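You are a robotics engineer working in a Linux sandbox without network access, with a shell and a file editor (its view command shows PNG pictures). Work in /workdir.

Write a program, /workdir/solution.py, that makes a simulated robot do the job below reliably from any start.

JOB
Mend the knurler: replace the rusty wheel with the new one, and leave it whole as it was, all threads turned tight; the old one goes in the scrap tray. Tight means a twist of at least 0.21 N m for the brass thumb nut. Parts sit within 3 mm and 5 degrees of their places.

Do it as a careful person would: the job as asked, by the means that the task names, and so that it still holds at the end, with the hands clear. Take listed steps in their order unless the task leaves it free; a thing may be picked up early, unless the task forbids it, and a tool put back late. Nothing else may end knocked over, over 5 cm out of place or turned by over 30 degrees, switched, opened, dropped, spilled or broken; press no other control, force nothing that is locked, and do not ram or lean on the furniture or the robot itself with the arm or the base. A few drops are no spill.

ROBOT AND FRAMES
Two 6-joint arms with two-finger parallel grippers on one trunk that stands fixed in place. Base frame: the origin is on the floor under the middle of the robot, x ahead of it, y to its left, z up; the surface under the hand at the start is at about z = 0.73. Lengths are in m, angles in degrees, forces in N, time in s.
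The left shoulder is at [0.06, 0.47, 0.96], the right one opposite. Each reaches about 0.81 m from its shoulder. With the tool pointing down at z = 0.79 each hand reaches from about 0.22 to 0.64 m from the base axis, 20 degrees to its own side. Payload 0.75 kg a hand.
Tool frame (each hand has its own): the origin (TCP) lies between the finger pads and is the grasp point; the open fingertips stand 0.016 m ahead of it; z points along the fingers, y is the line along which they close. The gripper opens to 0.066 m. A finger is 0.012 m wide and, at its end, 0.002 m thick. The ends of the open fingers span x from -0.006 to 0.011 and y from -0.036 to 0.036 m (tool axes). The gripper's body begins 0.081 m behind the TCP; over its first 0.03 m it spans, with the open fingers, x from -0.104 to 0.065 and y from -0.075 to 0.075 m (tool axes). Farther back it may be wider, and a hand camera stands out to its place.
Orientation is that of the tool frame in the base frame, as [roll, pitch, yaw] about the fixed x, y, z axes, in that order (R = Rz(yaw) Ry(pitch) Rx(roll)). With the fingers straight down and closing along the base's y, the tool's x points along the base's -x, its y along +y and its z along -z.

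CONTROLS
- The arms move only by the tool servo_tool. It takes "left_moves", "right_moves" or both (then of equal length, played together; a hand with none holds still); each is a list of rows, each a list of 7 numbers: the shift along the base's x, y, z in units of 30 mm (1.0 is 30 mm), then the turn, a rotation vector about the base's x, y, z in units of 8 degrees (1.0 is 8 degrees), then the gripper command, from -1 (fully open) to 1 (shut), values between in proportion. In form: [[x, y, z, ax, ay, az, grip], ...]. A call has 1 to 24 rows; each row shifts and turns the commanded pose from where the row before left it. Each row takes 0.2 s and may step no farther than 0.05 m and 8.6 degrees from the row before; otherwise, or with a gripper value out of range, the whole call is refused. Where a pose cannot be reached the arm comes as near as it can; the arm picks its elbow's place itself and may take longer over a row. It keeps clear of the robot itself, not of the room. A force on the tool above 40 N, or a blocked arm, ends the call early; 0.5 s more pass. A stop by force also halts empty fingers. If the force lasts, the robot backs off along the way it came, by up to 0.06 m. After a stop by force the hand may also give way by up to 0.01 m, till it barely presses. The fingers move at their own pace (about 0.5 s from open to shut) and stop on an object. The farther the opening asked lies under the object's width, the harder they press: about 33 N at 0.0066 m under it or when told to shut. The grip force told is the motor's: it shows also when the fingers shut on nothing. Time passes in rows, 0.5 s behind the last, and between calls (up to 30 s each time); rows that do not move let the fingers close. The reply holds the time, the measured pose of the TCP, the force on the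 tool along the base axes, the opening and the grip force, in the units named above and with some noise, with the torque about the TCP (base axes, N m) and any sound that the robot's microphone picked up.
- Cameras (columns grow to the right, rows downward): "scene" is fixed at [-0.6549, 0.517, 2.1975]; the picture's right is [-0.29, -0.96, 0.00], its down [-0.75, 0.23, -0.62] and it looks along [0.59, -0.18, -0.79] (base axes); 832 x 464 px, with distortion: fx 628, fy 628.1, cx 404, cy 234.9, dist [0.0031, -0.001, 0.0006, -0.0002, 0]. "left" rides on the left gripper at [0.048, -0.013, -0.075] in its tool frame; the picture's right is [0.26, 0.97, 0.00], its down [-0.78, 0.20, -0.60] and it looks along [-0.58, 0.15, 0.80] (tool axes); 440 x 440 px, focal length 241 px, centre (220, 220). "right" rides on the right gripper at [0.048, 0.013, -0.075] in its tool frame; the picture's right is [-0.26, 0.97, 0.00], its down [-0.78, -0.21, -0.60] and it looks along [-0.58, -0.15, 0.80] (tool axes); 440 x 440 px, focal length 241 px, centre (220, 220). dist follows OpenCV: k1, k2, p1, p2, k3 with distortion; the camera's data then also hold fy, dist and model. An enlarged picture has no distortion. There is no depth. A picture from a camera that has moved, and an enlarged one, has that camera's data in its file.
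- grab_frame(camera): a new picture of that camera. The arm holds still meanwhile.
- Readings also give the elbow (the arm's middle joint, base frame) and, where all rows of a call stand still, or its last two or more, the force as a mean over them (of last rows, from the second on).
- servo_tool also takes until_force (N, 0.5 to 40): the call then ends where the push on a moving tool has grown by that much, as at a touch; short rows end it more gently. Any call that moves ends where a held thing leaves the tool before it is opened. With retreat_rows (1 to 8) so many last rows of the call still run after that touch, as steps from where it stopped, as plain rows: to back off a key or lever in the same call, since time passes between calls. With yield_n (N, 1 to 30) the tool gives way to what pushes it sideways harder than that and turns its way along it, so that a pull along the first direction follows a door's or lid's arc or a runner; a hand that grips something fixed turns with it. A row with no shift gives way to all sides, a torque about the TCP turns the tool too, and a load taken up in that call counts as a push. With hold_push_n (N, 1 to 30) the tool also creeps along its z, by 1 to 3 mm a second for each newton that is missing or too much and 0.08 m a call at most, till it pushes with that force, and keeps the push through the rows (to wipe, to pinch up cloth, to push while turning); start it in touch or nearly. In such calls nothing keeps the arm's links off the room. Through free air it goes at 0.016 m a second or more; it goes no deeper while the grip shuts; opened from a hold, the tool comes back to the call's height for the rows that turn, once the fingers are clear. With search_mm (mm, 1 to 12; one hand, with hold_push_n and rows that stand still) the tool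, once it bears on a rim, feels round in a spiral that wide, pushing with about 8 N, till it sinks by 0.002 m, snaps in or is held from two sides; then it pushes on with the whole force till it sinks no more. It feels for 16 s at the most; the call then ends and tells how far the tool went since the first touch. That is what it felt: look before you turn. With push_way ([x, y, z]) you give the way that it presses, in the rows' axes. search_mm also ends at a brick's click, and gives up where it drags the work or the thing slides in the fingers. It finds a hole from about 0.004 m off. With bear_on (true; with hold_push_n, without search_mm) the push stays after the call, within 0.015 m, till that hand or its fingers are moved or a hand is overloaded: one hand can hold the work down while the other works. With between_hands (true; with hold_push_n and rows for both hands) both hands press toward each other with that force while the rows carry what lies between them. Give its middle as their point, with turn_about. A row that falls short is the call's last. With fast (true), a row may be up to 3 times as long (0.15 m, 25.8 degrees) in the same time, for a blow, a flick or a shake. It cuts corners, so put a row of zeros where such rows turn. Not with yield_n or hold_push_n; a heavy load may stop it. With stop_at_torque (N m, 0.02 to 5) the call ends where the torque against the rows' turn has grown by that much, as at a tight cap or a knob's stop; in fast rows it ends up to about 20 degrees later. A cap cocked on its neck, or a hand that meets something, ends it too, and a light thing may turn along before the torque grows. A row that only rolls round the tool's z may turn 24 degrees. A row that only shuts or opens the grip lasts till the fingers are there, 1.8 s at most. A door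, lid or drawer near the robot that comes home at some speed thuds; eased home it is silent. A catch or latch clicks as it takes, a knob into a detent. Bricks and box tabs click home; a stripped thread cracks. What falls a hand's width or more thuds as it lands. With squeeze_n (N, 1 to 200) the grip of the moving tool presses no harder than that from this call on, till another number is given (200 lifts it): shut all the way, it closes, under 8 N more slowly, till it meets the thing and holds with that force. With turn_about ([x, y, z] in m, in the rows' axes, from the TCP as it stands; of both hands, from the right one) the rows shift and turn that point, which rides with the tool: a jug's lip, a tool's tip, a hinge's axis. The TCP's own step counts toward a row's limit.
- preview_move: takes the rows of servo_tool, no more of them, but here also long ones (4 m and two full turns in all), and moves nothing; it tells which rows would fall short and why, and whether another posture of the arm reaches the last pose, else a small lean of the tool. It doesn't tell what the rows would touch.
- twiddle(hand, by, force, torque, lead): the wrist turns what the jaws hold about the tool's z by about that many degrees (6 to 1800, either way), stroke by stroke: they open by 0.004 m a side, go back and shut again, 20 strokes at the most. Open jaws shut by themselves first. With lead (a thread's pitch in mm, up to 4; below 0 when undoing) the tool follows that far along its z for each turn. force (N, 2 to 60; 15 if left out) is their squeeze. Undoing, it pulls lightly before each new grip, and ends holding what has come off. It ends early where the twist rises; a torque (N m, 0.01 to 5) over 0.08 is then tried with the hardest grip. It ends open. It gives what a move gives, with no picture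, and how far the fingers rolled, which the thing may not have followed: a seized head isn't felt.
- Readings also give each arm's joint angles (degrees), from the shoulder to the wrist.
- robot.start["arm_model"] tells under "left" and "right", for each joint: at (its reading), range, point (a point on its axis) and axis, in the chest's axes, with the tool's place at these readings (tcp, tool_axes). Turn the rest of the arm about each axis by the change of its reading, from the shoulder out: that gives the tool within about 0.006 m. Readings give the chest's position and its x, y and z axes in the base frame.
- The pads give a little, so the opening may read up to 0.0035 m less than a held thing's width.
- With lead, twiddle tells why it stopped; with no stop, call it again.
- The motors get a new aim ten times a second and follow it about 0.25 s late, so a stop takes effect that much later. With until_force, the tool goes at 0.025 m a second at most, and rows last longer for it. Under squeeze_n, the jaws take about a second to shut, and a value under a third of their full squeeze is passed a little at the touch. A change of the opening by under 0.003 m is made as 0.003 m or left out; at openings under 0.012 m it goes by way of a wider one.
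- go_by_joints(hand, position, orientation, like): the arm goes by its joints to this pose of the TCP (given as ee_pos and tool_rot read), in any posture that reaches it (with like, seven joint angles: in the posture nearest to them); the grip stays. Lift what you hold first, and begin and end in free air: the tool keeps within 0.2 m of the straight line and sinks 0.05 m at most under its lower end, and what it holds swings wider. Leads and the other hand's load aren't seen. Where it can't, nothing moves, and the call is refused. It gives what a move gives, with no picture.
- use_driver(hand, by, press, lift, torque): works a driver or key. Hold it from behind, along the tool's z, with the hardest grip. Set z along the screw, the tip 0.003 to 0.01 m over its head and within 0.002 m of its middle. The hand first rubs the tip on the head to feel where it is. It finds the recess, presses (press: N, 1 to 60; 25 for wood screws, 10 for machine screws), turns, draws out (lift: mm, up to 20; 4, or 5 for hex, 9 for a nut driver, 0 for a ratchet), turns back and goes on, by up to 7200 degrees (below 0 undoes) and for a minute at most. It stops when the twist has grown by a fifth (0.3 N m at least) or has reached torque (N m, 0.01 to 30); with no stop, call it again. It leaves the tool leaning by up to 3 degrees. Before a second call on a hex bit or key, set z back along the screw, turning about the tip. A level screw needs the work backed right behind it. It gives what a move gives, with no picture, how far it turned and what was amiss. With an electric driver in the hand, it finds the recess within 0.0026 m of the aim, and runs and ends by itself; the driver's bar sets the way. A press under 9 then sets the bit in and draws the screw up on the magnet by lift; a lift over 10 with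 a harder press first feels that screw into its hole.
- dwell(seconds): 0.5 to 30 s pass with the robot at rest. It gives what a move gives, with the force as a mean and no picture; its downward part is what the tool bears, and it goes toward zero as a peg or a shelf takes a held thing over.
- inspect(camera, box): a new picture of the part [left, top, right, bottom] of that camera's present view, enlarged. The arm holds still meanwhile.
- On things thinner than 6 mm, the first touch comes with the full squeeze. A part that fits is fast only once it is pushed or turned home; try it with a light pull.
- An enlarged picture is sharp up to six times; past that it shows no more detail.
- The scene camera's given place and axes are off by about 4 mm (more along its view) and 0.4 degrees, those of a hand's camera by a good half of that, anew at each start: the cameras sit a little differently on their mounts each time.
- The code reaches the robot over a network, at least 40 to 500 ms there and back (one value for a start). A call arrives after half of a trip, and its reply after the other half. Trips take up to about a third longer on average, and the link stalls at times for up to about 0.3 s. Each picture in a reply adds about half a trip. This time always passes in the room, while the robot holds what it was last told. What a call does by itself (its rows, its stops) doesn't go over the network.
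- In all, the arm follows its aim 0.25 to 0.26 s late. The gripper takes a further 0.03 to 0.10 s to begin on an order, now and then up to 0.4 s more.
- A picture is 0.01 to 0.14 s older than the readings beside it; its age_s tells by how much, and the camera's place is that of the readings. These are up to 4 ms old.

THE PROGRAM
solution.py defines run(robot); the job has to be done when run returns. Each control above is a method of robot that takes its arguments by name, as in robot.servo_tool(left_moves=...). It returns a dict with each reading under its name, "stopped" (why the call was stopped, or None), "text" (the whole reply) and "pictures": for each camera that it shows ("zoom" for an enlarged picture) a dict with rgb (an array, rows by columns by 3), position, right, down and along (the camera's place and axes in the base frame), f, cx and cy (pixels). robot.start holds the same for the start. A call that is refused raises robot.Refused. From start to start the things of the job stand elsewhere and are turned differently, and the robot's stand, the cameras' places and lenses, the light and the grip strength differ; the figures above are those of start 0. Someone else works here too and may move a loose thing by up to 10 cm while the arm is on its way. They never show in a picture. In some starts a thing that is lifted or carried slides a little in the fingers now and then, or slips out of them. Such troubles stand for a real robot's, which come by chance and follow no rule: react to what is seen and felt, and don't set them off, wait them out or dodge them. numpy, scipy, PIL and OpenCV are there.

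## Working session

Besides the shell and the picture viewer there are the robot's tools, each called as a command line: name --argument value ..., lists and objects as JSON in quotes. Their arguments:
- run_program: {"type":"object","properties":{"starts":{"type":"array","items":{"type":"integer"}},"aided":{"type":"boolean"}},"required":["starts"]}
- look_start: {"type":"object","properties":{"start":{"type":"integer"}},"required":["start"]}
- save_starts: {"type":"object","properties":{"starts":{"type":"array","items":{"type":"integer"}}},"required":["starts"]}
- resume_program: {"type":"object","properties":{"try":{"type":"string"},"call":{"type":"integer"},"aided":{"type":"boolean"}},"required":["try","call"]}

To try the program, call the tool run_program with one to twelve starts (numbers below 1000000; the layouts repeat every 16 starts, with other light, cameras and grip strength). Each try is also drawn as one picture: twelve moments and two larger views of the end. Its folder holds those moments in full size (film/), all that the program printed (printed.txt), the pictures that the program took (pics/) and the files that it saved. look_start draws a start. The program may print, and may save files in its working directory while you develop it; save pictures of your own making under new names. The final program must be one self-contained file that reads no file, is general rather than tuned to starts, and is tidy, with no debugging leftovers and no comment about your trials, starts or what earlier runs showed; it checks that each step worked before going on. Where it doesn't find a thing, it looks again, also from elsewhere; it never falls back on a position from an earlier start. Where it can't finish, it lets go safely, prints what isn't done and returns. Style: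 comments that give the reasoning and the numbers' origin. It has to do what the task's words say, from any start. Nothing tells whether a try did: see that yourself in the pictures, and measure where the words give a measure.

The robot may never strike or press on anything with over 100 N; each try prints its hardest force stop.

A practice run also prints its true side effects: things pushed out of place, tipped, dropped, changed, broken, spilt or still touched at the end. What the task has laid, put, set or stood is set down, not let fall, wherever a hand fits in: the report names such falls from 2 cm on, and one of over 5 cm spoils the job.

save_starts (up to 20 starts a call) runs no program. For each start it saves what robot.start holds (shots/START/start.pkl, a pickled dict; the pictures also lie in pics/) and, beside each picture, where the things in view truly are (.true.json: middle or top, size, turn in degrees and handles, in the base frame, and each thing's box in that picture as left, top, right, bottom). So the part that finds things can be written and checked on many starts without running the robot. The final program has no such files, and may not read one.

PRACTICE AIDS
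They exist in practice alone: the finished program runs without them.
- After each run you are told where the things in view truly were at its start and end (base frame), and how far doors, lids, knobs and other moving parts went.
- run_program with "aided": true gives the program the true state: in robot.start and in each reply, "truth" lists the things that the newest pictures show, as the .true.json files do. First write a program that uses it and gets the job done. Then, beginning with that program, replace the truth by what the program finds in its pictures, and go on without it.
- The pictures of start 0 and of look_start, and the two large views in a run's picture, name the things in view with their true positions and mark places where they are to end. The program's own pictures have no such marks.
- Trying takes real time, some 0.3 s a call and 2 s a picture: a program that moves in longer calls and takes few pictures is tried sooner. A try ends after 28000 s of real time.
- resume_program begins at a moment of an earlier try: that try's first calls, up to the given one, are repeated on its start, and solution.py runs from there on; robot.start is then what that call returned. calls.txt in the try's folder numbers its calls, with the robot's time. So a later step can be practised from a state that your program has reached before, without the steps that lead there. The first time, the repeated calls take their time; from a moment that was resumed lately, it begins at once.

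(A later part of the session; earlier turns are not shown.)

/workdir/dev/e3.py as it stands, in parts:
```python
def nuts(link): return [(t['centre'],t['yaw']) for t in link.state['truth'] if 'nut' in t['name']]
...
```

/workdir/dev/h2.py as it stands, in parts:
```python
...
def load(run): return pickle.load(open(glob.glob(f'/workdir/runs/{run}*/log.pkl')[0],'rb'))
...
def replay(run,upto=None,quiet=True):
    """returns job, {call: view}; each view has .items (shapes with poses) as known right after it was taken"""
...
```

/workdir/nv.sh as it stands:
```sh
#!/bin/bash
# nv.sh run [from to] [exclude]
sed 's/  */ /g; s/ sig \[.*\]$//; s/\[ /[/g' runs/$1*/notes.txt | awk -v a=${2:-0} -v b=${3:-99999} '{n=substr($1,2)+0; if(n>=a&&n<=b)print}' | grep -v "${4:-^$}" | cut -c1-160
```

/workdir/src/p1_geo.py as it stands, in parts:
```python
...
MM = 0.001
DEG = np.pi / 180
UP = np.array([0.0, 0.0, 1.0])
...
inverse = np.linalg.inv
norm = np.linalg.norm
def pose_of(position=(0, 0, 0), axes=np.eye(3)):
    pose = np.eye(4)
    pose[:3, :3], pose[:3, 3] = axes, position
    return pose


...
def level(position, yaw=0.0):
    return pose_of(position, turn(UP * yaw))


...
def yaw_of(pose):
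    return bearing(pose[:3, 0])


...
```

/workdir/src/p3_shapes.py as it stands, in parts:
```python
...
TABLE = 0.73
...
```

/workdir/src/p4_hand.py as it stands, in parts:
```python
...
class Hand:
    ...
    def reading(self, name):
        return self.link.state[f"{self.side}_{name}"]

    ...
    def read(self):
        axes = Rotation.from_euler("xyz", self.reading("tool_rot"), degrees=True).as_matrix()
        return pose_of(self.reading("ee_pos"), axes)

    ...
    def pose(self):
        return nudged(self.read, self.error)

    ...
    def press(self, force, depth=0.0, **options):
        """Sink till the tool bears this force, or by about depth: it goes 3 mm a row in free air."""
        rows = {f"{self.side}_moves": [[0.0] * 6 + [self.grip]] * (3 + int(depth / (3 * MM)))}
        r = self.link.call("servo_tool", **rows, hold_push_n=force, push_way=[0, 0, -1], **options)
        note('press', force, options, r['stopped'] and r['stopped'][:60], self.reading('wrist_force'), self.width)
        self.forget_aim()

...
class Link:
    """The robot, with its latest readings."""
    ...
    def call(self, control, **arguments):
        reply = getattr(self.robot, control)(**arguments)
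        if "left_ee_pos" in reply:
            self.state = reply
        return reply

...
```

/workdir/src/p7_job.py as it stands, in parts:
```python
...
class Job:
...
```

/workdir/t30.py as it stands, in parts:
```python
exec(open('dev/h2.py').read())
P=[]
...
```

run_program --starts '[58,46,31,23,29,17,18,19]' --aided true

```text
start 58: the program ran to its end; ended at 797 s after 417 calls; force stops 0; side effects: none; picture: runs/024_start58/film.png
truly, at the start (base frame, m): new wheel middle [0.361, 0.036, 0.741], turned 169.0 degrees; yellow bridge middle [0.477, 0.085, 0.786], turned -90.0 degrees; brass thumb nut middle [0.477, 0.143, 0.799], turned -90.0 degrees; brass thumb nut middle [0.477, 0.027, 0.799], turned -90.0 degrees; rusty wheel middle [0.477, 0.085, 0.769], turned -90.0 degrees; scrap tray top [0.515, -0.063, 0.734], turned 107.0 degrees; stirrers middle [0.362, 0.39, 0.738], turned -6.0 degrees; black lids middle [0.487, 0.39, 0.738], turned -90.0 degrees; scrap tray middle [0.515, -0.063, 0.745], turned -73.0 degrees; sample box right front ear middle [0.356, 0.48, 0.731], turned to -0.0 degrees (shut 90.0, open 0.0); sample box right side middle [0.458, 0.48, 0.731], turned to 0.0 degrees (shut 90.0, open 0.0); sample box right back ear middle [0.558, 0.48, 0.731], turned to 0.0 degrees (shut 90.0, open 0.0); leaflet middle [0.746, 0.066, 0.863], turned -98.0 degrees; red plug middle [0.545, -0.358, 0.737], turned 180.0 degrees; blue plug middle [0.505, -0.394, 0.737], turned 180.0 degrees; sample box right lid wing middle [0.657, 0.49, 0.731], turned to 0.0 degrees (shut 90.0, open 0.0)
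truly, at the end (base frame, m): new wheel middle [0.477, 0.085, 0.769], turned -172.0 degrees; yellow bridge middle [0.477, 0.085, 0.786], turned -90.0 degrees; brass thumb nut middle [0.477, 0.143, 0.799], turned 25.0 degrees; brass thumb nut middle [0.477, 0.027, 0.799], turned 35.0 degrees; rusty wheel middle [0.515, -0.058, 0.745], turned -89.0 degrees; scrap tray top [0.515, -0.063, 0.734], turned 107.0 degrees; stirrers middle [0.362, 0.39, 0.738], turned -6.0 degrees; sample box right front ear middle [0.356, 0.48, 0.731], turned to -0.0 degrees (shut 90.0, open 0.0); sample box inner wall middle [0.305, 0.6, 0.731], turned to 0.0 degrees (shut 90.0, open 0.0); sample box right side middle [0.458, 0.48, 0.731], turned to 0.0 degrees (shut 90.0, open 0.0); black lids middle [0.487, 0.39, 0.738], turned -90.0 degrees; sample box wall top middle [0.331, 0.6, 0.731], turned to -0.0 degrees (shut 90.0, open 0.0); sample box front wall middle [0.358, 0.6, 0.731], turned to -0.0 degrees (shut 90.0, open 0.0); blue plug middle [0.505, -0.394, 0.737], turned 180.0 degrees; red plug middle [0.545, -0.358, 0.737], turned 180.0 degrees; sample box middle [0.458, 0.6, 0.731], turned -90.0 degrees
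truly, parts that move: sample box right front ear turns from 90 (shut) to 0 (open) degrees: -0 at the start, -0 to -0 on the way, -0 at the end; sample box right side turns from 90 (shut) to 0 (open) degrees: 0 at the start, 0 to 0 on the way, 0 at the end; sample box right back ear turns from 90 (shut) to 0 (open) degrees: 0 at the start, 0 to 0 on the way, 0 at the end; sample box right lid wing turns from 90 (shut) to 0 (open) degrees: 0 at the start, 0 to 0 on the way, 0 at the end; sample box inner wall turns from 90 (shut) to 0 (open) degrees: 0 at the start, 0 to 0 on the way, 0 at the end; sample box wall top turns from 90 (shut) to 0 (open) degrees: -0 at the start, -0 to -0 on the way, -0 at the end; sample box front wall turns from 90 (shut) to 0 (open) degrees: -0 at the start, -0 to -0 on the way, -0 at the end; sample box back wall turns from 90 (shut) to 0 (open) degrees: -0 at the start, -0 to -0 on the way, -0 at the end
Trying again: the new wheel is no longer where it was

start 46: the program ran to its end; ended at 636 s after 315 calls; force stops 0; side effects: none; picture: runs/024_start46/film.png
truly, at the start (base frame, m): new wheel middle [0.5, 0.023, 0.741], turned -63.0 degrees; yellow bridge middle [0.427, 0.035, 0.786], turned -90.0 degrees; brass thumb nut middle [0.427, 0.093, 0.799], turned -90.0 degrees; brass thumb nut middle [0.427, -0.023, 0.799], turned -90.0 degrees; rusty wheel middle [0.427, 0.035, 0.769], turned -90.0 degrees; scrap tray top [0.43, -0.135, 0.734], turned 81.0 degrees; stirrers middle [0.312, 0.34, 0.738], turned -6.0 degrees; black lids middle [0.437, 0.34, 0.738], turned -90.0 degrees; sample box right side middle [0.408, 0.43, 0.731], turned to 0.0 degrees (shut 90.0, open 0.0); leaflet middle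 [0.657, 0.021, 0.863], turned -94.0 degrees; sample box right front ear middle [0.306, 0.43, 0.731], turned to -0.0 degrees (shut 90.0, open 0.0); scrap tray middle [0.43, -0.135, 0.745], turned -99.0 degrees; sample box right back ear middle [0.508, 0.43, 0.731], turned to 0.0 degrees (shut 90.0, open 0.0); sample box right lid wing middle [0.607, 0.44, 0.731], turned to 0.0 degrees (shut 90.0, open 0.0)
truly, at the end (base frame, m): new wheel middle [0.427, 0.035, 0.769], turned -60.0 degrees; yellow bridge middle [0.427, 0.035, 0.786], turned -90.0 degrees; brass thumb nut middle [0.427, 0.093, 0.799], turned 38.0 degrees; brass thumb nut middle [0.427, -0.023, 0.799], turned 120.0 degrees; rusty wheel middle [0.431, -0.133, 0.745], turned -91.0 degrees; scrap tray top [0.43, -0.134, 0.734], turned 81.0 degrees; stirrers middle [0.312, 0.34, 0.738], turned -6.0 degrees; sample box right front ear middle [0.306, 0.43, 0.731], turned to -0.0 degrees (shut 90.0, open 0.0); sample box right side middle [0.408, 0.43, 0.731], turned to 0.0 degrees (shut 90.0, open 0.0); sample box wall top middle [0.281, 0.55, 0.731], turned to -0.0 degrees (shut 90.0, open 0.0); sample box inner wall middle [0.255, 0.55, 0.731], turned to 0.0 degrees (shut 90.0, open 0.0); sample box front wall middle [0.308, 0.55, 0.731], turned to -0.0 degrees (shut 90.0, open 0.0); black lids middle [0.437, 0.34, 0.738], turned -90.0 degrees; blue plug middle [0.455, -0.444, 0.737], turned 180.0 degrees; sample box middle [0.408, 0.55, 0.731], turned -90.0 degrees; red plug middle [0.495, -0.408, 0.737], turned 180.0 degrees
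truly, parts that move: sample box right side turns from 90 (shut) to 0 (open) degrees: 0 at the start, 0 to 0 on the way, 0 at the end; sample box right front ear turns from 90 (shut) to 0 (open) degrees: -0 at the start, -0 to -0 on the way, -0 at the end; sample box right back ear turns from 90 (shut) to 0 (open) degrees: 0 at the start, 0 to 0 on the way, 0 at the end; sample box right lid wing turns from 90 (shut) to 0 (open) degrees: 0 at the start, 0 to 0 on the way, 0 at the end; sample box wall top turns from 90 (shut) to 0 (open) degrees: -0 at the start, -0 to -0 on the way, -0 at the end; sample box inner wall turns from 90 (shut) to 0 (open) degrees: 0 at the start, 0 to 0 on the way, 0 at the end; sample box front wall turns from 90 (shut) to 0 (open) degrees: -0 at the start, -0 to -0 on the way, -0 at the end; sample box back wall turns from 90 (shut) to 0 (open) degrees: -0 at the start, -0 to -0 on the way, -0 at the end
Trying again: the left hand was stopped: stopped in row 6 (left hand): the held thing left the tool; the commanded pose is now the measured one

start 31: the program ran to its end; ended at 819 s after 451 calls; force stops 1, the hardest at 65 N; side effects: none; picture: runs/024_start31/film.png
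truly, at the start (base frame, m): new wheel middle [0.345, 0.153, 0.741], turned 38.0 degrees; yellow bridge middle [0.427, 0.035, 0.786], turned -90.0 degrees; brass thumb nut middle [0.427, 0.093, 0.799], turned -90.0 degrees; brass thumb nut middle [0.427, -0.023, 0.799], turned -90.0 degrees; rusty wheel middle [0.427, 0.035, 0.769], turned -90.0 degrees; scrap tray top [0.389, -0.131, 0.734], turned 99.0 degrees; scrap tray middle [0.389, -0.131, 0.745], turned -81.0 degrees; leaflet middle [0.582, 0.144, 0.863], turned -90.0 degrees; stirrers middle [0.312, 0.34, 0.738], turned -6.0 degrees; black lids middle [0.437, 0.34, 0.738], turned -90.0 degrees; sample box right front ear middle [0.306, 0.43, 0.731], turned to -0.0 degrees (shut 90.0, open 0.0); sample box right side middle [0.408, 0.43, 0.731], turned to 0.0 degrees (shut 90.0, open 0.0)
truly, at the end (base frame, m): new wheel middle [0.427, 0.035, 0.769], turned 94.0 degrees; yellow bridge middle [0.427, 0.035, 0.786], turned -91.0 degrees; brass thumb nut middle [0.427, 0.093, 0.799], turned -110.0 degrees; brass thumb nut middle [0.427, -0.023, 0.799], turned 81.0 degrees; rusty wheel middle [0.39, -0.129, 0.745], turned -16.0 degrees; black lids middle [0.437, 0.34, 0.738], turned -90.0 degrees; blue plug middle [0.455, -0.444, 0.737], turned 180.0 degrees; red plug middle [0.495, -0.408, 0.737], turned 180.0 degrees; black plug middle [0.535, -0.444, 0.737], turned 180.0 degrees; scrap tray middle [0.389, -0.131, 0.745], turned -81.0 degrees; yellow plug middle [0.575, -0.408, 0.737], turned 180.0 degrees; sample box right lid wing middle [0.607, 0.44, 0.731], turned to 0.0 degrees (shut 90.0, open 0.0); green plug middle [0.615, -0.444, 0.737], turned 180.0 degrees; leaflet middle [0.582, 0.144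, 0.863], turned -90.0 degrees
truly, parts that move: sample box right front ear turns from 90 (shut) to 0 (open) degrees: -0 at the start, -0 to -0 on the way, -0 at the end; sample box right side turns from 90 (shut) to 0 (open) degrees: 0 at the start, 0 to 0 on the way, 0 at the end; sample box front wall turns from 90 (shut) to 0 (open) degrees: -0 at the start, -0 to -0 on the way, -0 at the end; sample box back wall turns from 90 (shut) to 0 (open) degrees: -0 at the start, -0 to -0 on the way, -0 at the end; sample box right lid wing turns from 90 (shut) to 0 (open) degrees: 0 at the start, 0 to 0 on the way, 0 at the end; sample box right back ear turns from 90 (shut) to 0 (open) degrees: 0 at the start, 0 to 0 on the way, 0 at the end; sample box lid turns from 90 (shut) to 0 (open) degrees: 0 at the start, 0 to 0 on the way, 0 at the end; sample box inner wall turns from 90 (shut) to 0 (open) degrees: 0 at the start, 0 to 0 on the way, 0 at the end
Trying again: the new wheel is no longer where it was
Trying again: the left hand was stopped: stopped in row 12 (left hand): the force on the tool passed its limit at 65 N (the readings are from after the stop); the commanded pose is now the measured one
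Trying again: the left hand was stopped: stopped in row 7 (left hand): the held thing left the tool; the commanded pose is now the measured one

start 23: the program ran to its end; ended at 607 s after 341 calls; force stops 0; side effects: none; picture: runs/024_start23/film.png
truly, at the start (base frame, m): new wheel middle [0.324, -0.062, 0.741], turned 52.0 degrees; yellow bridge middle [0.477, -0.115, 0.786], turned -90.0 degrees; brass thumb nut middle [0.477, -0.057, 0.799], turned -90.0 degrees; brass thumb nut middle [0.477, -0.173, 0.799], turned -90.0 degrees; rusty wheel middle [0.477, -0.115, 0.769], turned -90.0 degrees; scrap tray top [0.482, -0.286, 0.734], turned 91.0 degrees; stirrers middle [0.362, 0.19, 0.738], turned -6.0 degrees; scrap tray middle [0.482, -0.286, 0.745], turned -89.0 degrees; black lids middle [0.487, 0.19, 0.738], turned -90.0 degrees; sample box right front ear middle [0.356, 0.28, 0.731], turned to -0.0 degrees (shut 90.0, open 0.0); red plug middle [0.545, -0.558, 0.737], turned 180.0 degrees; sample box right side middle [0.458, 0.28, 0.731], turned to 0.0 degrees (shut 90.0, open 0.0); blue plug middle [0.505, -0.594, 0.737], turned 180.0 degrees; black plug middle [0.585, -0.594, 0.737], turned 180.0 degrees; yellow plug middle [0.625, -0.558, 0.737], turned 180.0 degrees; leaflet middle [0.706, -0.048, 0.863], turned -90.0 degrees
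truly, at the end (base frame, m): new wheel middle [0.477, -0.115, 0.769], turned -30.0 degrees; yellow bridge middle [0.477, -0.115, 0.786], turned -90.0 degrees; brass thumb nut middle [0.477, -0.057, 0.799], turned 49.0 degrees; brass thumb nut middle [0.477, -0.173, 0.799], turned 123.0 degrees; rusty wheel middle [0.483, -0.283, 0.745], turned -43.0 degrees; scrap tray top [0.483, -0.286, 0.734], turned 91.0 degrees; sample box inner wall middle [0.305, 0.4, 0.731], turned to 0.0 degrees (shut 90.0, open 0.0); sample box wall top middle [0.331, 0.4, 0.731], turned to -0.0 degrees (shut 90.0, open 0.0); sample box front wall middle [0.358, 0.4, 0.731], turned to -0.0 degrees (shut 90.0, open 0.0); sample box left front ear middle [0.356, 0.52, 0.731], turned to -0.0 degrees (shut 90.0, open 0.0); sample box right front ear middle [0.356, 0.28, 0.731], turned to -0.0 degrees (shut 90.0, open 0.0); sample box middle [0.458, 0.4, 0.731], turned -90.0 degrees; white lids middle [0.367, 0.61, 0.738], turned -90.0 degrees; sample box left side middle [0.458, 0.52, 0.731], turned to 0.0 degrees (shut 90.0, open 0.0); stirrers middle [0.362, 0.19, 0.738], turned -6.0 degrees; sample box right side middle [0.458, 0.28, 0.731], turned to 0.0 degrees (shut 90.0, open 0.0)
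truly, parts that move: sample box right front ear turns from 90 (shut) to 0 (open) degrees: -0 at the start, -0 to -0 on the way, -0 at the end; sample box right side turns from 90 (shut) to 0 (open) degrees: 0 at the start, 0 to 0 on the way, 0 at the end; sample box inner wall turns from 90 (shut) to 0 (open) degrees: 0 at the start, 0 to 0 on the way, 0 at the end; sample box wall top turns from 90 (shut) to 0 (open) degrees: -0 at the start, -0 to -0 on the way, -0 at the end; sample box front wall turns from 90 (shut) to 0 (open) degrees: -0 at the start, -0 to -0 on the way, -0 at the end; sample box left side turns from 90 (shut) to 0 (open) degrees: 0 at the start, 0 to 0 on the way, 0 at the end; sample box right back ear turns from 90 (shut) to 0 (open) degrees: 0 at the start, 0 to 0 on the way, 0 at the end; sample box left front ear turns from 90 (shut) to 0 (open) degrees: -0 at the start, -0 to -0 on the way, -0 at the end
Trying again: the right hand was stopped: stopped in row 4 (right hand): the held thing left the tool; the commanded pose is now the measured one

start 29: the program ran to its end; ended at 571 s after 368 calls; force stops 1, the hardest at 40 N; side effects: none; picture: runs/024_start29/film.png
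truly, at the start (base frame, m): bronze bush middle [0.427, -0.065, 0.751], turned -90.0 degrees; new wheel middle [0.452, 0.098, 0.741], turned -112.0 degrees; yellow bridge middle [0.427, -0.065, 0.786], turned -90.0 degrees; brass thumb nut middle [0.427, -0.007, 0.799], turned -90.0 degrees; brass thumb nut middle [0.427, -0.123, 0.799], turned -90.0 degrees; rusty wheel middle [0.427, -0.065, 0.769], turned -90.0 degrees; scrap tray top [0.434, -0.211, 0.734], turned -88.0 degrees; scrap tray middle [0.434, -0.211, 0.745], turned 92.0 degrees; stirrers middle [0.312, 0.24, 0.738], turned -6.0 degrees; black lids middle [0.437, 0.24, 0.738], turned -90.0 degrees; sample box right front ear middle [0.306, 0.33, 0.731], turned to -0.0 degrees (shut 90.0, open 0.0); red plug middle [0.495, -0.508, 0.737], turned 180.0 degrees; blue plug middle [0.455, -0.544, 0.737], turned 180.0 degrees; leaflet middle [0.683, -0.046, 0.863], turned -86.0 degrees; sample box right side middle [0.408, 0.33, 0.731], turned to 0.0 degrees (shut 90.0, open 0.0); yellow plug middle [0.575, -0.508, 0.737], turned 180.0 degrees
truly, at the end (base frame, m): bronze bush middle [0.427, -0.065, 0.751], turned -90.0 degrees; new wheel middle [0.427, -0.065, 0.769], turned -123.0 degrees; yellow bridge middle [0.427, -0.065, 0.786], turned -89.0 degrees; brass thumb nut middle [0.426, -0.007, 0.799], turned 28.0 degrees; brass thumb nut middle [0.331, -0.298, 0.738], turned 9.0 degrees; rusty wheel middle [0.441, -0.208, 0.745], turned -30.0 degrees; scrap tray top [0.434, -0.211, 0.734], turned -88.0 degrees; sample box right side middle [0.408, 0.33, 0.731], turned to 0.0 degrees (shut 90.0, open 0.0); stirrers middle [0.312, 0.24, 0.738], turned -6.0 degrees; black lids middle [0.437,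 0.24, 0.738], turned -90.0 degrees; sample box right back ear middle [0.508, 0.33, 0.731], turned to 0.0 degrees (shut 90.0, open 0.0); blue plug middle [0.455, -0.544, 0.737], turned 180.0 degrees; red plug middle [0.495, -0.508, 0.737], turned 180.0 degrees; scrap tray middle [0.434, -0.211, 0.745], turned 92.0 degrees; black plug middle [0.535, -0.544, 0.737], turned 180.0 degrees; sample box lid middle [0.603, 0.45, 0.731], turned to 0.0 degrees (shut 90.0, open 0.0)
truly, parts that move: sample box right front ear turns from 90 (shut) to 0 (open) degrees: -0 at the start, -0 to -0 on the way, -0 at the end; sample box right side turns from 90 (shut) to 0 (open) degrees: 0 at the start, 0 to 0 on the way, 0 at the end; sample box wall top turns from 90 (shut) to 0 (open) degrees: -0 at the start, -0 to -0 on the way, -0 at the end; sample box inner wall turns from 90 (shut) to 0 (open) degrees: 0 at the start, 0 to 0 on the way, 0 at the end; sample box front wall turns from 90 (shut) to 0 (open) degrees: -0 at the start, -0 to -0 on the way, -0 at the end; sample box left side turns from 90 (shut) to 0 (open) degrees: 0 at the start, 0 to 0 on the way, 0 at the end; sample box back wall turns from 90 (shut) to 0 (open) degrees: -0 at the start, -0 to -0 on the way, -0 at the end; sample box right back ear turns from 90 (shut) to 0 (open) degrees: 0 at the start, 0 to 0 on the way, 0 at the end
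Trying again: the right hand was stopped: stopped in row 1 (right hand): the held thing left the tool; the commanded pose is now the measured one
Trying again: the right hand was stopped: stopped in row 11 (right hand): the force on the tool passed its limit at 40 N (the readings are from after the stop); the commanded pose is now the measured one
Trying again: the fingers missed a thumb nut
Trying again: a thumb nut did not catch its thread
Trying again: the fingers missed a thumb nut
Trying again: the fingers missed a thumb nut
Stopped, because too much went wrong with a thumb nut. Not done: screw on the first thumb nut, screw on the second thumb nut.

start 17: the program ran to its end; ended at 581 s after 308 calls; force stops 0; side effects: none; picture: runs/024_start17/film.png
truly, at the start (base frame, m): new wheel middle [0.286, 0.094, 0.741], turned -63.0 degrees; yellow bridge middle [0.377, 0.035, 0.786], turned -90.0 degrees; brass thumb nut middle [0.377, 0.093, 0.799], turned -90.0 degrees; brass thumb nut middle [0.377, -0.023, 0.799], turned -90.0 degrees; rusty wheel middle [0.377, 0.035, 0.769], turned -90.0 degrees; scrap tray top [0.359, -0.128, 0.734], turned 77.0 degrees; scrap tray middle [0.359, -0.128, 0.745], turned -103.0 degrees; stirrers middle [0.262, 0.34, 0.738], turned -6.0 degrees; black lids middle [0.387, 0.34, 0.738], turned -90.0 degrees; leaflet middle [0.672, 0.069, 0.863], turned -71.0 degrees; red plug middle [0.445, -0.408, 0.737], turned 180.0 degrees; blue plug middle [0.405, -0.444, 0.737], turned 180.0 degrees; yellow plug middle [0.525, -0.408, 0.737], turned 180.0 degrees
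truly, at the end (base frame, m): new wheel middle [0.377, 0.035, 0.769], turned -64.0 degrees; yellow bridge middle [0.377, 0.035, 0.786], turned -90.0 degrees; brass thumb nut middle [0.377, 0.093, 0.799], turned 42.0 degrees; brass thumb nut middle [0.377, -0.023, 0.799], turned 106.0 degrees; rusty wheel middle [0.36, -0.125, 0.745], turned -77.0 degrees; scrap tray top [0.359, -0.128, 0.734], turned 77.0 degrees; stirrers middle [0.262, 0.34, 0.738], turned -6.0 degrees; sample box right front ear middle [0.256, 0.43, 0.731], turned to -0.0 degrees (shut 90.0, open 0.0); sample box right side middle [0.358, 0.43, 0.731], turned to 0.0 degrees (shut 90.0, open 0.0); black lids middle [0.387, 0.34, 0.738], turned -90.0 degrees; blue plug middle [0.405, -0.444, 0.737], turned 180.0 degrees; sample box front wall middle [0.258, 0.55, 0.731], turned to -0.0 degrees (shut 90.0, open 0.0); sample box wall top middle [0.231, 0.55, 0.731], turned to -0.0 degrees (shut 90.0, open 0.0); sample box inner wall middle [0.205, 0.55, 0.731], turned to 0.0 degrees (shut 90.0, open 0.0); red plug middle [0.445, -0.408, 0.737], turned 180.0 degrees; sample box middle [0.358, 0.55, 0.731], turned -90.0 degrees
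truly, parts that move: sample box right front ear turns from 90 (shut) to 0 (open) degrees: -0 at the start, -0 to -0 on the way, -0 at the end; sample box right side turns from 90 (shut) to 0 (open) degrees: 0 at the start, 0 to 0 on the way, 0 at the end; sample box front wall turns from 90 (shut) to 0 (open) degrees: -0 at the start, -0 to -0 on the way, -0 at the end; sample box wall top turns from 90 (shut) to 0 (open) degrees: -0 at the start, -0 to -0 on the way, -0 at the end; sample box inner wall turns from 90 (shut) to 0 (open) degrees: 0 at the start, 0 to 0 on the way, 0 at the end; sample box back wall turns from 90 (shut) to 0 (open) degrees: -0 at the start, -0 to -0 on the way, -0 at the end; sample box right back ear turns from 90 (shut) to 0 (open) degrees: 0 at the start, 0 to 0 on the way, 0 at the end; sample box right lid wing turns from 90 (shut) to 0 (open) degrees: 0 at the start, 0 to 0 on the way, 0 at the end

start 18: the program ran to its end; ended at 627 s after 398 calls; force stops 1, the hardest at 40 N; side effects: none; picture: runs/024_start18/film.png
truly, at the start (base frame, m): new wheel middle [0.418, 0.199, 0.741], turned 180.0 degrees; yellow bridge middle [0.427, 0.035, 0.786], turned -90.0 degrees; brass thumb nut middle [0.427, 0.093, 0.799], turned -90.0 degrees; brass thumb nut middle [0.427, -0.023, 0.799], turned -90.0 degrees; rusty wheel middle [0.427, 0.035, 0.769], turned -90.0 degrees; scrap tray top [0.348, -0.128, 0.734], turned -168.0 degrees; scrap tray middle [0.348, -0.128, 0.745], turned 12.0 degrees; stirrers middle [0.312, 0.34, 0.738], turned -6.0 degrees; black lids middle [0.437, 0.34, 0.738], turned -90.0 degrees; sample box right front ear middle [0.306, 0.43, 0.731], turned to -0.0 degrees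 (shut 90.0, open 0.0); sample box right side middle [0.408, 0.43, 0.731], turned to 0.0 degrees (shut 90.0, open 0.0)
truly, at the end (base frame, m): new wheel middle [0.427, 0.035, 0.769], turned 179.0 degrees; yellow bridge middle [0.427, 0.035, 0.786], turned -90.0 degrees; brass thumb nut middle [0.339, 0.184, 0.738], turned 27.0 degrees; brass thumb nut middle [0.427, -0.023, 0.799], turned -68.0 degrees; rusty wheel middle [0.351, -0.126, 0.745], turned -133.0 degrees; scrap tray top [0.347, -0.128, 0.734], turned -168.0 degrees; stirrers middle [0.312, 0.34, 0.738], turned -6.0 degrees; sample box right front ear middle [0.306, 0.43, 0.731], turned to -0.0 degrees (shut 90.0, open 0.0); sample box right side middle [0.408, 0.43, 0.731], turned to 0.0 degrees (shut 90.0, open 0.0); sample box inner wall middle [0.255, 0.55, 0.731], turned to 0.0 degrees (shut 90.0, open 0.0); sample box wall top middle [0.281, 0.55, 0.731], turned to -0.0 degrees (shut 90.0, open 0.0); sample box front wall middle [0.308, 0.55, 0.731], turned to -0.0 degrees (shut 90.0, open 0.0); blue plug middle [0.455, -0.444, 0.737], turned 180.0 degrees; black lids middle [0.437, 0.34, 0.738], turned -90.0 degrees; red plug middle [0.495, -0.408, 0.737], turned 180.0 degrees; sample box middle [0.408, 0.55, 0.731], turned -90.0 degrees
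truly, parts that move: sample box right front ear turns from 90 (shut) to 0 (open) degrees: -0 at the start, -0 to -0 on the way, -0 at the end; sample box right side turns from 90 (shut) to 0 (open) degrees: 0 at the start, 0 to 0 on the way, 0 at the end; sample box inner wall turns from 90 (shut) to 0 (open) degrees: 0 at the start, 0 to 0 on the way, 0 at the end; sample box wall top turns from 90 (shut) to 0 (open) degrees: -0 at the start, -0 to -0 on the way, -0 at the end; sample box front wall turns from 90 (shut) to 0 (open) degrees: -0 at the start, -0 to -0 on the way, -0 at the end; sample box right back ear turns from 90 (shut) to 0 (open) degrees: 0 at the start, 0 to 0 on the way, 0 at the end; sample box right lid wing turns from 90 (shut) to 0 (open) degrees: 0 at the start, 0 to 0 on the way, 0 at the end; sample box back wall turns from 90 (shut) to 0 (open) degrees: -0 at the start, -0 to -0 on the way, -0 at the end
Trying again: the right hand was stopped: stopped in row 2 (right hand): the force on the tool passed its limit at 40 N (the readings are from after the stop); the commanded pose is now the measured one
Trying again: the right hand was stopped: stopped in row 7 (right hand): the arm was blocked (hand on something outside); the commanded pose is now the measured one
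Trying again: the fingers missed a thumb nut
Trying again: a thumb nut did not catch its thread
Trying again: the fingers missed a thumb nut
Trying again: the fingers missed a thumb nut
Stopped, because too much went wrong with a thumb nut. Not done: screw on the first thumb nut, screw on the second thumb nut.

start 19: the program ran to its end; ended at 649 s after 299 calls; force stops 0; side effects: none; picture: runs/024_start19/film.png
truly, at the start (base frame, m): new wheel middle [0.357, 0.152, 0.741], turned -170.0 degrees; yellow bridge middle [0.377, -0.065, 0.786], turned -90.0 degrees; brass thumb nut middle [0.377, -0.007, 0.799], turned -90.0 degrees; brass thumb nut middle [0.377, -0.123, 0.799], turned -90.0 degrees; rusty wheel middle [0.377, -0.065, 0.769], turned -90.0 degrees; scrap tray top [0.378, -0.241, 0.734], turned 76.0 degrees; black lids middle [0.387, 0.24, 0.738], turned -90.0 degrees; stirrers middle [0.262, 0.24, 0.738], turned -6.0 degrees; scrap tray middle [0.378, -0.241, 0.745], turned -104.0 degrees; sample box right side middle [0.358, 0.33, 0.731], turned to 0.0 degrees (shut 90.0, open 0.0); sample box right front ear middle [0.256, 0.33, 0.731], turned to -0.0 degrees (shut 90.0, open 0.0); sample box right back ear middle [0.458, 0.33, 0.731], turned to 0.0 degrees (shut 90.0, open 0.0); leaflet middle [0.628, -0.066, 0.863], turned -87.0 degrees; sample box right lid wing middle [0.556, 0.34, 0.731], turned to 0.0 degrees (shut 90.0, open 0.0); sample box middle [0.358, 0.45, 0.731], turned -90.0 degrees
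truly, at the end (base frame, m): new wheel middle [0.377, -0.065, 0.769], turned 178.0 degrees; yellow bridge middle [0.378, -0.065, 0.786], turned -90.0 degrees; brass thumb nut middle [0.377, -0.007, 0.799], turned 106.0 degrees; brass thumb nut middle [0.377, -0.123, 0.799], turned 122.0 degrees; rusty wheel middle [0.373, -0.246, 0.745], turned -74.0 degrees; scrap tray top [0.378, -0.241, 0.734], turned 76.0 degrees; sample box front wall middle [0.258, 0.45, 0.731], turned to -0.0 degrees (shut 90.0, open 0.0); sample box wall top middle [0.231, 0.45, 0.731], turned to -0.0 degrees (shut 90.0, open 0.0); sample box inner wall middle [0.205, 0.45, 0.731], turned to 0.0 degrees (shut 90.0, open 0.0); sample box right front ear middle [0.256, 0.33, 0.731], turned to -0.0 degrees (shut 90.0, open 0.0); sample box middle [0.358, 0.45, 0.731], turned -90.0 degrees; sample box right side middle [0.358, 0.33, 0.731], turned to 0.0 degrees (shut 90.0, open 0.0); stirrers middle [0.262, 0.24, 0.738], turned -6.0 degrees; sample box left front ear middle [0.256, 0.57, 0.731], turned to -0.0 degrees (shut 90.0, open 0.0); scrap tray middle [0.378, -0.241, 0.745], turned -104.0 degrees; sample box left side middle [0.358, 0.57, 0.731], turned to 0.0 degrees (shut 90.0, open 0.0)
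truly, parts that move: sample box right side turns from 90 (shut) to 0 (open) degrees: 0 at the start, 0 to 0 on the way, 0 at the end; sample box right front ear turns from 90 (shut) to 0 (open) degrees: -0 at the start, -0 to -0 on the way, -0 at the end; sample box right back ear turns from 90 (shut) to 0 (open) degrees: 0 at the start, 0 to 0 on the way, 0 at the end; sample box right lid wing turns from 90 (shut) to 0 (open) degrees: 0 at the start, 0 to 0 on the way, 0 at the end; sample box front wall turns from 90 (shut) to 0 (open) degrees: -0 at the start, -0 to -0 on the way, -0 at the end; sample box wall top turns from 90 (shut) to 0 (open) degrees: -0 at the start, -0 to -0 on the way, -0 at the end; sample box inner wall turns from 90 (shut) to 0 (open) degrees: 0 at the start, 0 to 0 on the way, 0 at the end; sample box left side turns from 90 (shut) to 0 (open) degrees: 0 at the start, 0 to 0 on the way, 0 at the end
```

```bash
cd /workdir && cp -r src old/src_024 && ./nv.sh 024_start29 0 999 'regrip\|stroke\|fix\|anchor\|calib\|found\|lifted' | grep -B9 -A8 -m2 SETBACK | cut -c1-130; echo; ./nv.sh 024_start18 0 999 'fix\|anchor\|calib\|found\|lifted' | grep -B9 -A7 -m2 SETBACK | cut -c1-130
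```

```text
[185] leg a thumb nut right 2.697 lean 0 True take -15 put [-58. -0. 61.] 90
[188] check a thumb nut 0.8443 66 [-1.08 0.14 -0.91 -0. -0.04 -0. ]
[192] grip a thumb nut right 0.0288 [-0.71 0.15 -0.24 -0.17 -0.61 0.35] 33.4
[196] held a thumb nut 0.848 57 [0.03 -0.09 -0.25 -0. -0.18 0. ]
[198] close [0.23 -0.51 -0.38 -0.09 -0.1 0.02]
[201] lined True [-0.12 -0.54 1.94 -0.48 0.15 0.16]
[202] peck [-0.85 -0.8 -1.06 -0.38 0.25 0.06] [6.4, 8.7, 6.4]
[203] started [-1.09 -0.15 5.48 -0.25 -3.48 -159.29] [3.0, 4.7, -1.5]
[204] pull 14.32 4.9 [9.2, 12.8, -8.5] 0.0288
[205] SETBACK the right hand was stopped: stopped in row 1 (right hand): the held thing left the tool; the commanded pose is now t
[209] check a thumb nut 0.04407 7 [-12.75 1.6 -2.28 0. -0.01 0.03]
[210] check a thumb nut 0.165 11 [3.32 -1.44 0.7 0.03 0.01 -0. ]
[211] check a thumb nut 0.004794 5 [0.85 1.17 0.12 -0.01 0.01 0. ]
[212] check a thumb nut 0.1062 10 [-0.57 0.31 -0.19 0. 0.02 -0. ]
[213] check a thumb nut 0.1233 10 [2.95 -0.33 0.7 0.02 0.01 0. ]
[214] check a thumb nut 0.1009 10 [15.39 9.63 2.88 -0.05 0.08 0. ]
[215] check a thumb nut 0.08038 8 [-0.6 -0.23 -0.27 -0.01 0.04 0. ]
[216] check a thumb nut 0.8077 64 [-1.32 0.94 3.52 -0.02 -0.17 0. ]
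[231] SETBACK the right hand was stopped: stopped in row 11 (right hand): the force on the tool passed its limit at 40 N (the read
[236] check a thumb nut 0.9229 72 [1.47 -0.1 3.32 -0.03 -0.05 0. ]
[252] SETBACK the fingers missed a thumb nut
[257] check a thumb nut 0.09658 12 [-7.15 0.49 -1.5 -0.01 -0.01 0. ]
[258] check a thumb nut 0.6249 49 [-1.04 0.59 -2.84 0.02 0.05 -4.4 ]
[258] leg a thumb nut right 2.348 lean 0 True take 60 put [-58. -0. 61.] 90
[261] check a thumb nut 0.5219 42 [4.69 0.61 -3.18 -0.13 0.16 0.01]
[264] grip a thumb nut right 0.028 [-1.01 -0.19 0.14 -0.14 0.1 0.16] 33
[268] held a thumb nut 0.4875 36 [-0.53 -0.17 -0.42 -0.1 0.87 0.01]

[200] started [1.18 1.73 6.7 2.83 -1.62 -159.78] [-2.1, -2.7, 0.2]
[201] pull 13.9 13.3 [-1.7, -3.2, -2.4] 0.029
[205] held a thumb nut 0.8827 60 [0.06 0.01 0.03 -0.03 0.21 0. ]
[208] close [-0.48 -0.09 -0.01 -0.19 -0.22 0.17]
[212] lined True [-0.08 0.33 2.77 -0.11 -0.08 -0.2 ]
[213] peck [0.39 -0.11 -1.03 -0.21 -0.28 -0.2 ] [0.1, 1.1, 5.2]
[214] press 8 {'search_mm': 5} None [15.7, 22.3, 2.6] 0.0291
[215] started [-1.23 4.45 -0.91 6.15 8.86 -158.33] [14.2, 22.5, 0.8]
[216] pull 13.85 -0.1 [18.9, 26.4, -18.7] 0.0283
[217] SETBACK the right hand was stopped: stopped in row 2 (right hand): the force on the tool passed its limit at 40 N (the readi
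[222] check a thumb nut 0.923 72 [1.42 -0.3 -2.72 0.07 0.18 -0.01]
[228] SETBACK the right hand was stopped: stopped in row 7 (right hand): the arm was blocked (hand on something outside); the comm
[233] check a thumb nut 0.1892 18 [0.86 -3.16 4.37 0. -0.17 8.91]
[234] check a thumb nut 0.1492 10 [3.04 -1.22 0.61 0.03 0.01 -0. ]
[235] check a thumb nut 0.03016 9 [4.33 4.02 1.05 -0. 0.03 0. ]
[236] check a thumb nut 0.1295 10 [14.93 -7.02 4.39 -0.02 0.06 -0. ]
[237] check a thumb nut 0.2633 11 [2.8 -1.95 0.86 0.03 0.01 -0. ]
[238] check a thumb nut 0.1264 11 [15.9 -6.48 3.68 0.02 0.08 0. ]
[239] check a thumb nut 0.03537 7 [-6.29 4.07 -2.42 -0.04 -0.01 -0. ]
```

```bash
cd /workdir && cat > t22.py <<'EOF'
exec(open('dev/h2.py').read())
import io,contextlib
run,name,a,b=sys.argv[1],sys.argv[2],int(sys.argv[3]),int(sys.argv[4])
st,log=load(run); OUT=[]
oc=Link.call; J=[None]
def f(v,p=1): return ' '.join('%.*f'%(p,x) for x in v)
def call(self,c,**k):
    r=oc(self,c,**k); job=J[0]
    if a<=CALL[0]<=b and job.bench.frame is not None and 'left_ee_pos' in r:
        th=getattr(job.bench,name) if not name.startswith('nut') else job.bench.nuts[int(name[3])]
        key={'bridge':'bridge','new':'new wheel','old':'rusty'}.get(name,'thumb nut')
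        K=inverse(job.bench.frame); est=K@th.pose@pose_of(UP*th.shape.height/2); h=job.hand
        T=[t for t in r.get('truth',[]) if key in t['name'] and 'centre' in t]
        s=''
        for t in T:
            p=inverse(KT)@level(t['centre'],t['yaw']*DEG)
            if norm(p[:2,3]-est[:2,3])<0.05: s+=' | true %s y%.0f t%s'%(f(p[:3,3]/MM,0),yaw_of(p)/DEG,t.get('tilt'))
        OUT.append('%d est %s tcp %s r%.0f w%.1f F %s%s %s'%(CALL[0],f(est[:3,3]/MM),f((K@h.pose)[:3,3]/MM),h.rolled/DEG,h.width/MM,f(K[:3,:3]@h.reading('wrist_force'),0),s,(r['stopped'] or '')[30:60]))
    return r
Link.call=call
for n,k,r in [(0,0,st)]+log:
    T=[t for t in r.get('truth',[]) if t['name']=='yellow bridge']
    if T: KT=level([*T[0]['centre'][:2],TABLE],T[0]['yaw']*DEG); break
oi=Job.__init__
def init(self,robot): oi(self,robot); J[0]=self
Job.__init__=init
with contextlib.redirect_stdout(io.StringIO()): replay(run,b)
print('\n'.join(OUT))
EOF
python3 t22.py 024_start29 nut0 197 252; echo; python3 t22.py 024_start18 nut0 195 230
```

```text
197 est -60.5 2.4 87.9 tcp -60.0 2.3 101.4 r37 w28.8 F -0 1 0 | true -60 3 88 y-152 t1 
199 est -57.2 -0.9 74.3 tcp -56.9 -0.9 87.9 r37 w29.0 F 8 -7 -2 | true -58 0 75 y-151 t0 
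200 est -57.7 -0.5 79.1 tcp -57.5 -0.5 92.7 r37 w29.0 F -2 1 -4 | true -59 0 79 y-151 t0 
201 est -57.5 -0.1 77.4 tcp -57.3 -0.1 91.0 r37 w29.0 F -11 8 -2 | true -58 1 78 y-151 t0 
202 est -57.2 -0.8 74.4 tcp -56.9 -0.8 88.0 r37 w29.0 F -9 6 6 | true -58 0 75 y-151 t0 
203 est -58.2 -1.1 74.5 tcp -59.1 -1.3 88.0 r-123 w29.0 F -5 3 -2 | true -58 0 74 y49 t0 
204 est -57.2 -0.7 79.4 tcp -58.3 -0.8 92.9 r-124 w28.8 F -13 9 -9 | true -58 0 74 y45 t0 
205 est -57.2 2.6 124.3 tcp -58.1 2.5 137.8 r-124 w0.0 F -5 3 0 | true -58 0 74 y35 t0  the held thing left the tool;
206 est -57.2 2.6 124.3 tcp -57.8 3.0 133.4 r-124 w42.8 F -10 7 -1 | true -58 0 74 y35 t0 
207 est -57.2 2.6 124.3 tcp -59.9 -103.8 299.6 r-65 w42.8 F -1 0 -3 | true -58 0 74 y35 t0 
217 est -57.6 0.7 72.5 tcp -55.6 -4.1 126.1 r-1 w42.8 F 11 -8 1 | true -58 0 74 y35 t0 
219 est -57.6 0.7 72.5 tcp -55.9 -5.3 82.3 r-0 w42.8 F -4 3 0 | true -58 0 74 y35 t0 
220 est -58.0 -0.0 69.0 tcp -52.9 -0.7 80.3 r-161 w42.8 F -2 1 -2 | true -58 0 74 y35 t0 
221 est -58.0 -0.0 69.0 tcp -62.2 -3.4 88.6 r-162 w42.8 F 11 -7 0 | true -58 0 74 y35 t0 
222 est -58.0 -0.0 69.0 tcp -57.4 0.9 81.8 r-161 w42.8 F -2 2 1 | true -58 0 74 y35 t0 
223 est -58.0 -0.0 69.0 tcp -57.3 -0.9 84.1 r-161 w28.6 F 7 -6 0 | true -58 0 74 y35 t0 
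224 est -58.0 -0.0 69.0 tcp -58.1 6.4 86.1 r159 w28.4 F -11 10 2 | true -58 6 75 y-13 t8 
225 est -58.0 -0.0 69.0 tcp -54.5 3.8 80.7 r-158 w43.2 F -6 6 0 | true -58 0 69 y-17 t0 
226 est -58.0 -0.0 69.0 tcp -58.9 -1.8 84.5 r-161 w43.2 F 11 -7 -0 | true -58 0 69 y-17 t0 
227 est -58.0 -0.0 69.0 tcp -58.9 -1.4 87.8 r-161 w43.2 F 8 -5 -1 | true -58 0 69 y-17 t0 
228 est -58.0 -0.0 69.0 tcp -55.9 -1.2 79.4 r-161 w43.2 F 11 -9 0 | true -58 0 69 y-17 t0 
229 est -58.0 -0.0 69.0 tcp -60.0 1.6 86.6 r-162 w43.2 F -1 -0 -3 | true -58 0 69 y-17 t0 
230 est -58.0 -0.0 69.0 tcp -62.0 0.3 86.8 r-161 w28.4 F -11 8 2 | true -59 0 69 y-18 t1 
231 est -58.0 -0.0 69.0 tcp -54.5 3.0 97.7 r19 w0.0 F -10 7 -3 | true -58 0 74 y156 t0 : the force on the tool passed
232 est -58.0 -0.0 69.0 tcp -56.6 4.8 111.6 r18 w42.8 F -1 1 1 | true -58 0 74 y157 t0 
233 est -58.0 -0.0 69.0 tcp -57.2 4.3 125.0 r18 w42.8 F 9 -7 2 | true -58 0 74 y157 t0 
234 est -58.0 -0.0 69.0 tcp -64.7 -102.8 287.2 r-64 w42.8 F -4 2 -1 | true -58 0 74 y157 t0 
237 est -57.9 1.5 72.3 tcp -49.3 -5.9 125.4 r-4 w42.8 F 8 -6 1 | true -58 0 74 y157 t0 
239 est -57.9 1.5 72.3 tcp -59.0 1.6 89.3 r-1 w42.8 F 11 -8 -0 | true -58 0 74 y157 t0 
240 est -58.0 -0.0 69.0 tcp -64.7 -1.4 97.9 r-159 w42.8 F 12 -10 3 | true -58 0 74 y157 t0 
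241 est -58.0 -0.0 69.0 tcp -42.1 -9.6 74.6 r-161 w42.8 F -10 8 -1 | true -58 0 74 y157 t0 
242 est -58.0 -0.0 69.0 tcp -57.4 4.4 82.0 r-162 w42.8 F 11 -9 -0 | true -58 0 74 y157 t0 
243 est -58.0 -0.0 69.0 tcp -58.3 1.3 86.5 r-162 w42.8 F 10 -7 0 | true -58 0 74 y157 t0 
244 est -58.0 -0.0 69.0 tcp -57.0 -1.5 75.4 r-161 w42.8 F -12 9 -2 | true -58 0 74 y157 t0 
245 est -58.0 -0.0 69.0 tcp -55.3 -0.5 76.3 r-161 w27.2 F 6 -3 0 | true -58 0 74 y156 t0 
246 est -58.0 -0.0 69.0 tcp -56.3 -1.5 82.5 r160 w27.0 F 8 -6 0 | true -56 -2 81 y101 t6 
247 est -58.0 -0.0 69.0 tcp -60.9 -5.4 84.4 r-160 w43.0 F 5 -4 0 
248 est -58.0 -0.0 69.0 tcp -56.4 2.2 78.4 r-162 w43.0 F 11 -8 1 
249 est -58.0 -0.0 69.0 tcp -59.1 2.4 88.8 r-162 w43.0 F 6 -5 -1 
250 est -58.0 -0.0 69.0 tcp -55.3 -1.4 74.8 r-161 w43.0 F -4 3 2 
251 est -58.0 -0.0 69.0 tcp -58.3 -0.2 84.7 r-161 w43.0 F -1 0 -3 
252 est -58.0 -0.0 69.0 tcp -58.5 0.3 84.7 r-161 w0.0 F -9 8 -2 

195 est 58.8 0.3 78.4 tcp 57.2 0.2 91.7 r38 w29.0 F 1 -3 -2 | true 56 3 84 y151 t1 
196 est 57.0 0.4 78.5 tcp 55.5 0.4 91.8 r39 w29.0 F -4 3 -2 | true 54 3 83 y151 t1 
197 est 58.2 -0.4 80.4 tcp 56.6 -0.4 93.7 r39 w29.0 F 7 -6 -1 | true 56 2 85 y151 t1 
198 est 58.2 -0.2 77.2 tcp 56.7 -0.3 90.5 r39 w29.0 F -6 6 0 | true 55 2 82 y151 t1 
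199 est 58.3 0.0 73.7 tcp 56.8 -0.1 87.0 r38 w29.0 F -1 0 1 | true 55 2 79 y151 t1 
200 est 56.2 0.9 75.7 tcp 57.4 1.0 89.0 r-122 w29.0 F 3 -2 0 | true 53 3 81 y-9 t4 
201 est 54.4 2.3 89.0 tcp 55.6 2.5 102.3 r-122 w29.0 F 3 -2 -2 | true 51 5 94 y-9 t4 
202 est 54.0 2.8 103.5 tcp 55.1 3.0 116.8 r-122 w29.0 F -4 3 -3 | true 51 5 108 y-9 t4 
203 est 64.0 -42.3 105.4 tcp 62.8 -41.9 118.7 r36 w29.0 F -10 8 -2 | true 61 -39 110 y150 t3 
206 est 56.1 3.3 110.2 tcp 54.6 3.3 123.5 r39 w29.0 F 8 -7 -1 | true 51 7 120 y151 t1 
207 est 61.0 -4.3 80.1 tcp 59.4 -4.3 93.4 r39 w29.0 F -11 10 -3 | true 64 -7 77 y152 t2 
209 est 58.6 -1.2 82.4 tcp 57.1 -1.5 95.7 r39 w29.0 F 3 -3 -1 | true 59 -1 83 y151 t0 
210 est 57.2 0.3 80.5 tcp 55.8 -0.1 93.8 r38 w29.0 F 5 -5 1 | true 57 0 81 y151 t1 
211 est 55.0 1.7 81.3 tcp 53.5 1.5 94.6 r38 w29.0 F 10 -9 -1 | true 56 1 82 y151 t0 
212 est 57.7 -0.1 78.3 tcp 56.1 -0.2 91.6 r38 w29.0 F -6 6 -0 | true 58 0 79 y151 t1 
213 est 58.1 0.4 74.5 tcp 56.5 0.2 87.8 r38 w29.0 F -1 0 5 | true 58 0 75 y151 t0 
214 est 58.3 -0.3 71.5 tcp 57.3 -0.9 84.9 r39 w29.1 F -22 16 3 | true 58 0 75 y150 t0 
215 est 54.5 -1.6 68.0 tcp 57.5 -1.7 81.1 r-119 w28.3 F -22 15 1 | true 58 0 74 y6 t0 
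216 est 54.7 -1.9 67.9 tcp 57.7 -2.0 81.0 r-120 w28.3 F -26 19 -19 | true 58 0 74 y5 t0 
217 est 58.0 0.0 75.0 tcp 61.2 -1.0 80.8 r-120 w43.3 F -1 -0 0 | true 58 0 74 y-6 t0  the force on the tool passed 
218 est 58.0 0.0 75.0 tcp 59.5 -1.1 81.3 r-120 w42.8 F 3 -1 -0 | true 58 0 74 y-6 t0 
219 est 58.0 0.0 75.0 tcp 58.1 0.2 115.5 r-120 w42.8 F 1 0 -3 | true 58 0 74 y-6 t0 
220 est 58.0 0.0 75.0 tcp 56.1 -109.5 293.6 r-61 w42.8 F -0 1 -3 | true 58 0 74 y-6 t0 
223 est 58.3 1.4 72.3 tcp 33.9 -24.7 124.3 r-6 w42.8 F 7 -5 -0 | true 58 0 74 y-6 t0 
225 est 58.3 1.4 72.3 tcp 67.2 -6.0 122.7 r-1 w42.8 F -7 8 -1 | true 58 0 74 y-6 t0 
226 est 58.3 1.4 72.3 tcp 56.7 -3.2 85.9 r-1 w42.8 F 10 -9 2 | true 58 0 74 y-6 t0 
227 est 58.0 0.0 69.0 tcp 27.6 -37.0 88.3 r-161 w41.7 F -1 -11 1 | true 58 0 74 y59 t0 
228 est 58.0 0.0 69.0 tcp 26.9 -38.1 89.7 r-162 w42.8 F 6 -5 0 | true 58 0 74 y60 t0  the arm was blocked (hand on 
229 est 58.0 0.0 69.0 tcp 26.5 -37.9 90.0 r-162 w42.8 F 7 -4 0 | true 58 0 74 y60 t0 
230 est 58.0 0.0 69.0 tcp 25.1 -36.3 116.1 r-161 w42.8 F -6 5 -3 | true 58 0 74 y60 t0 
```

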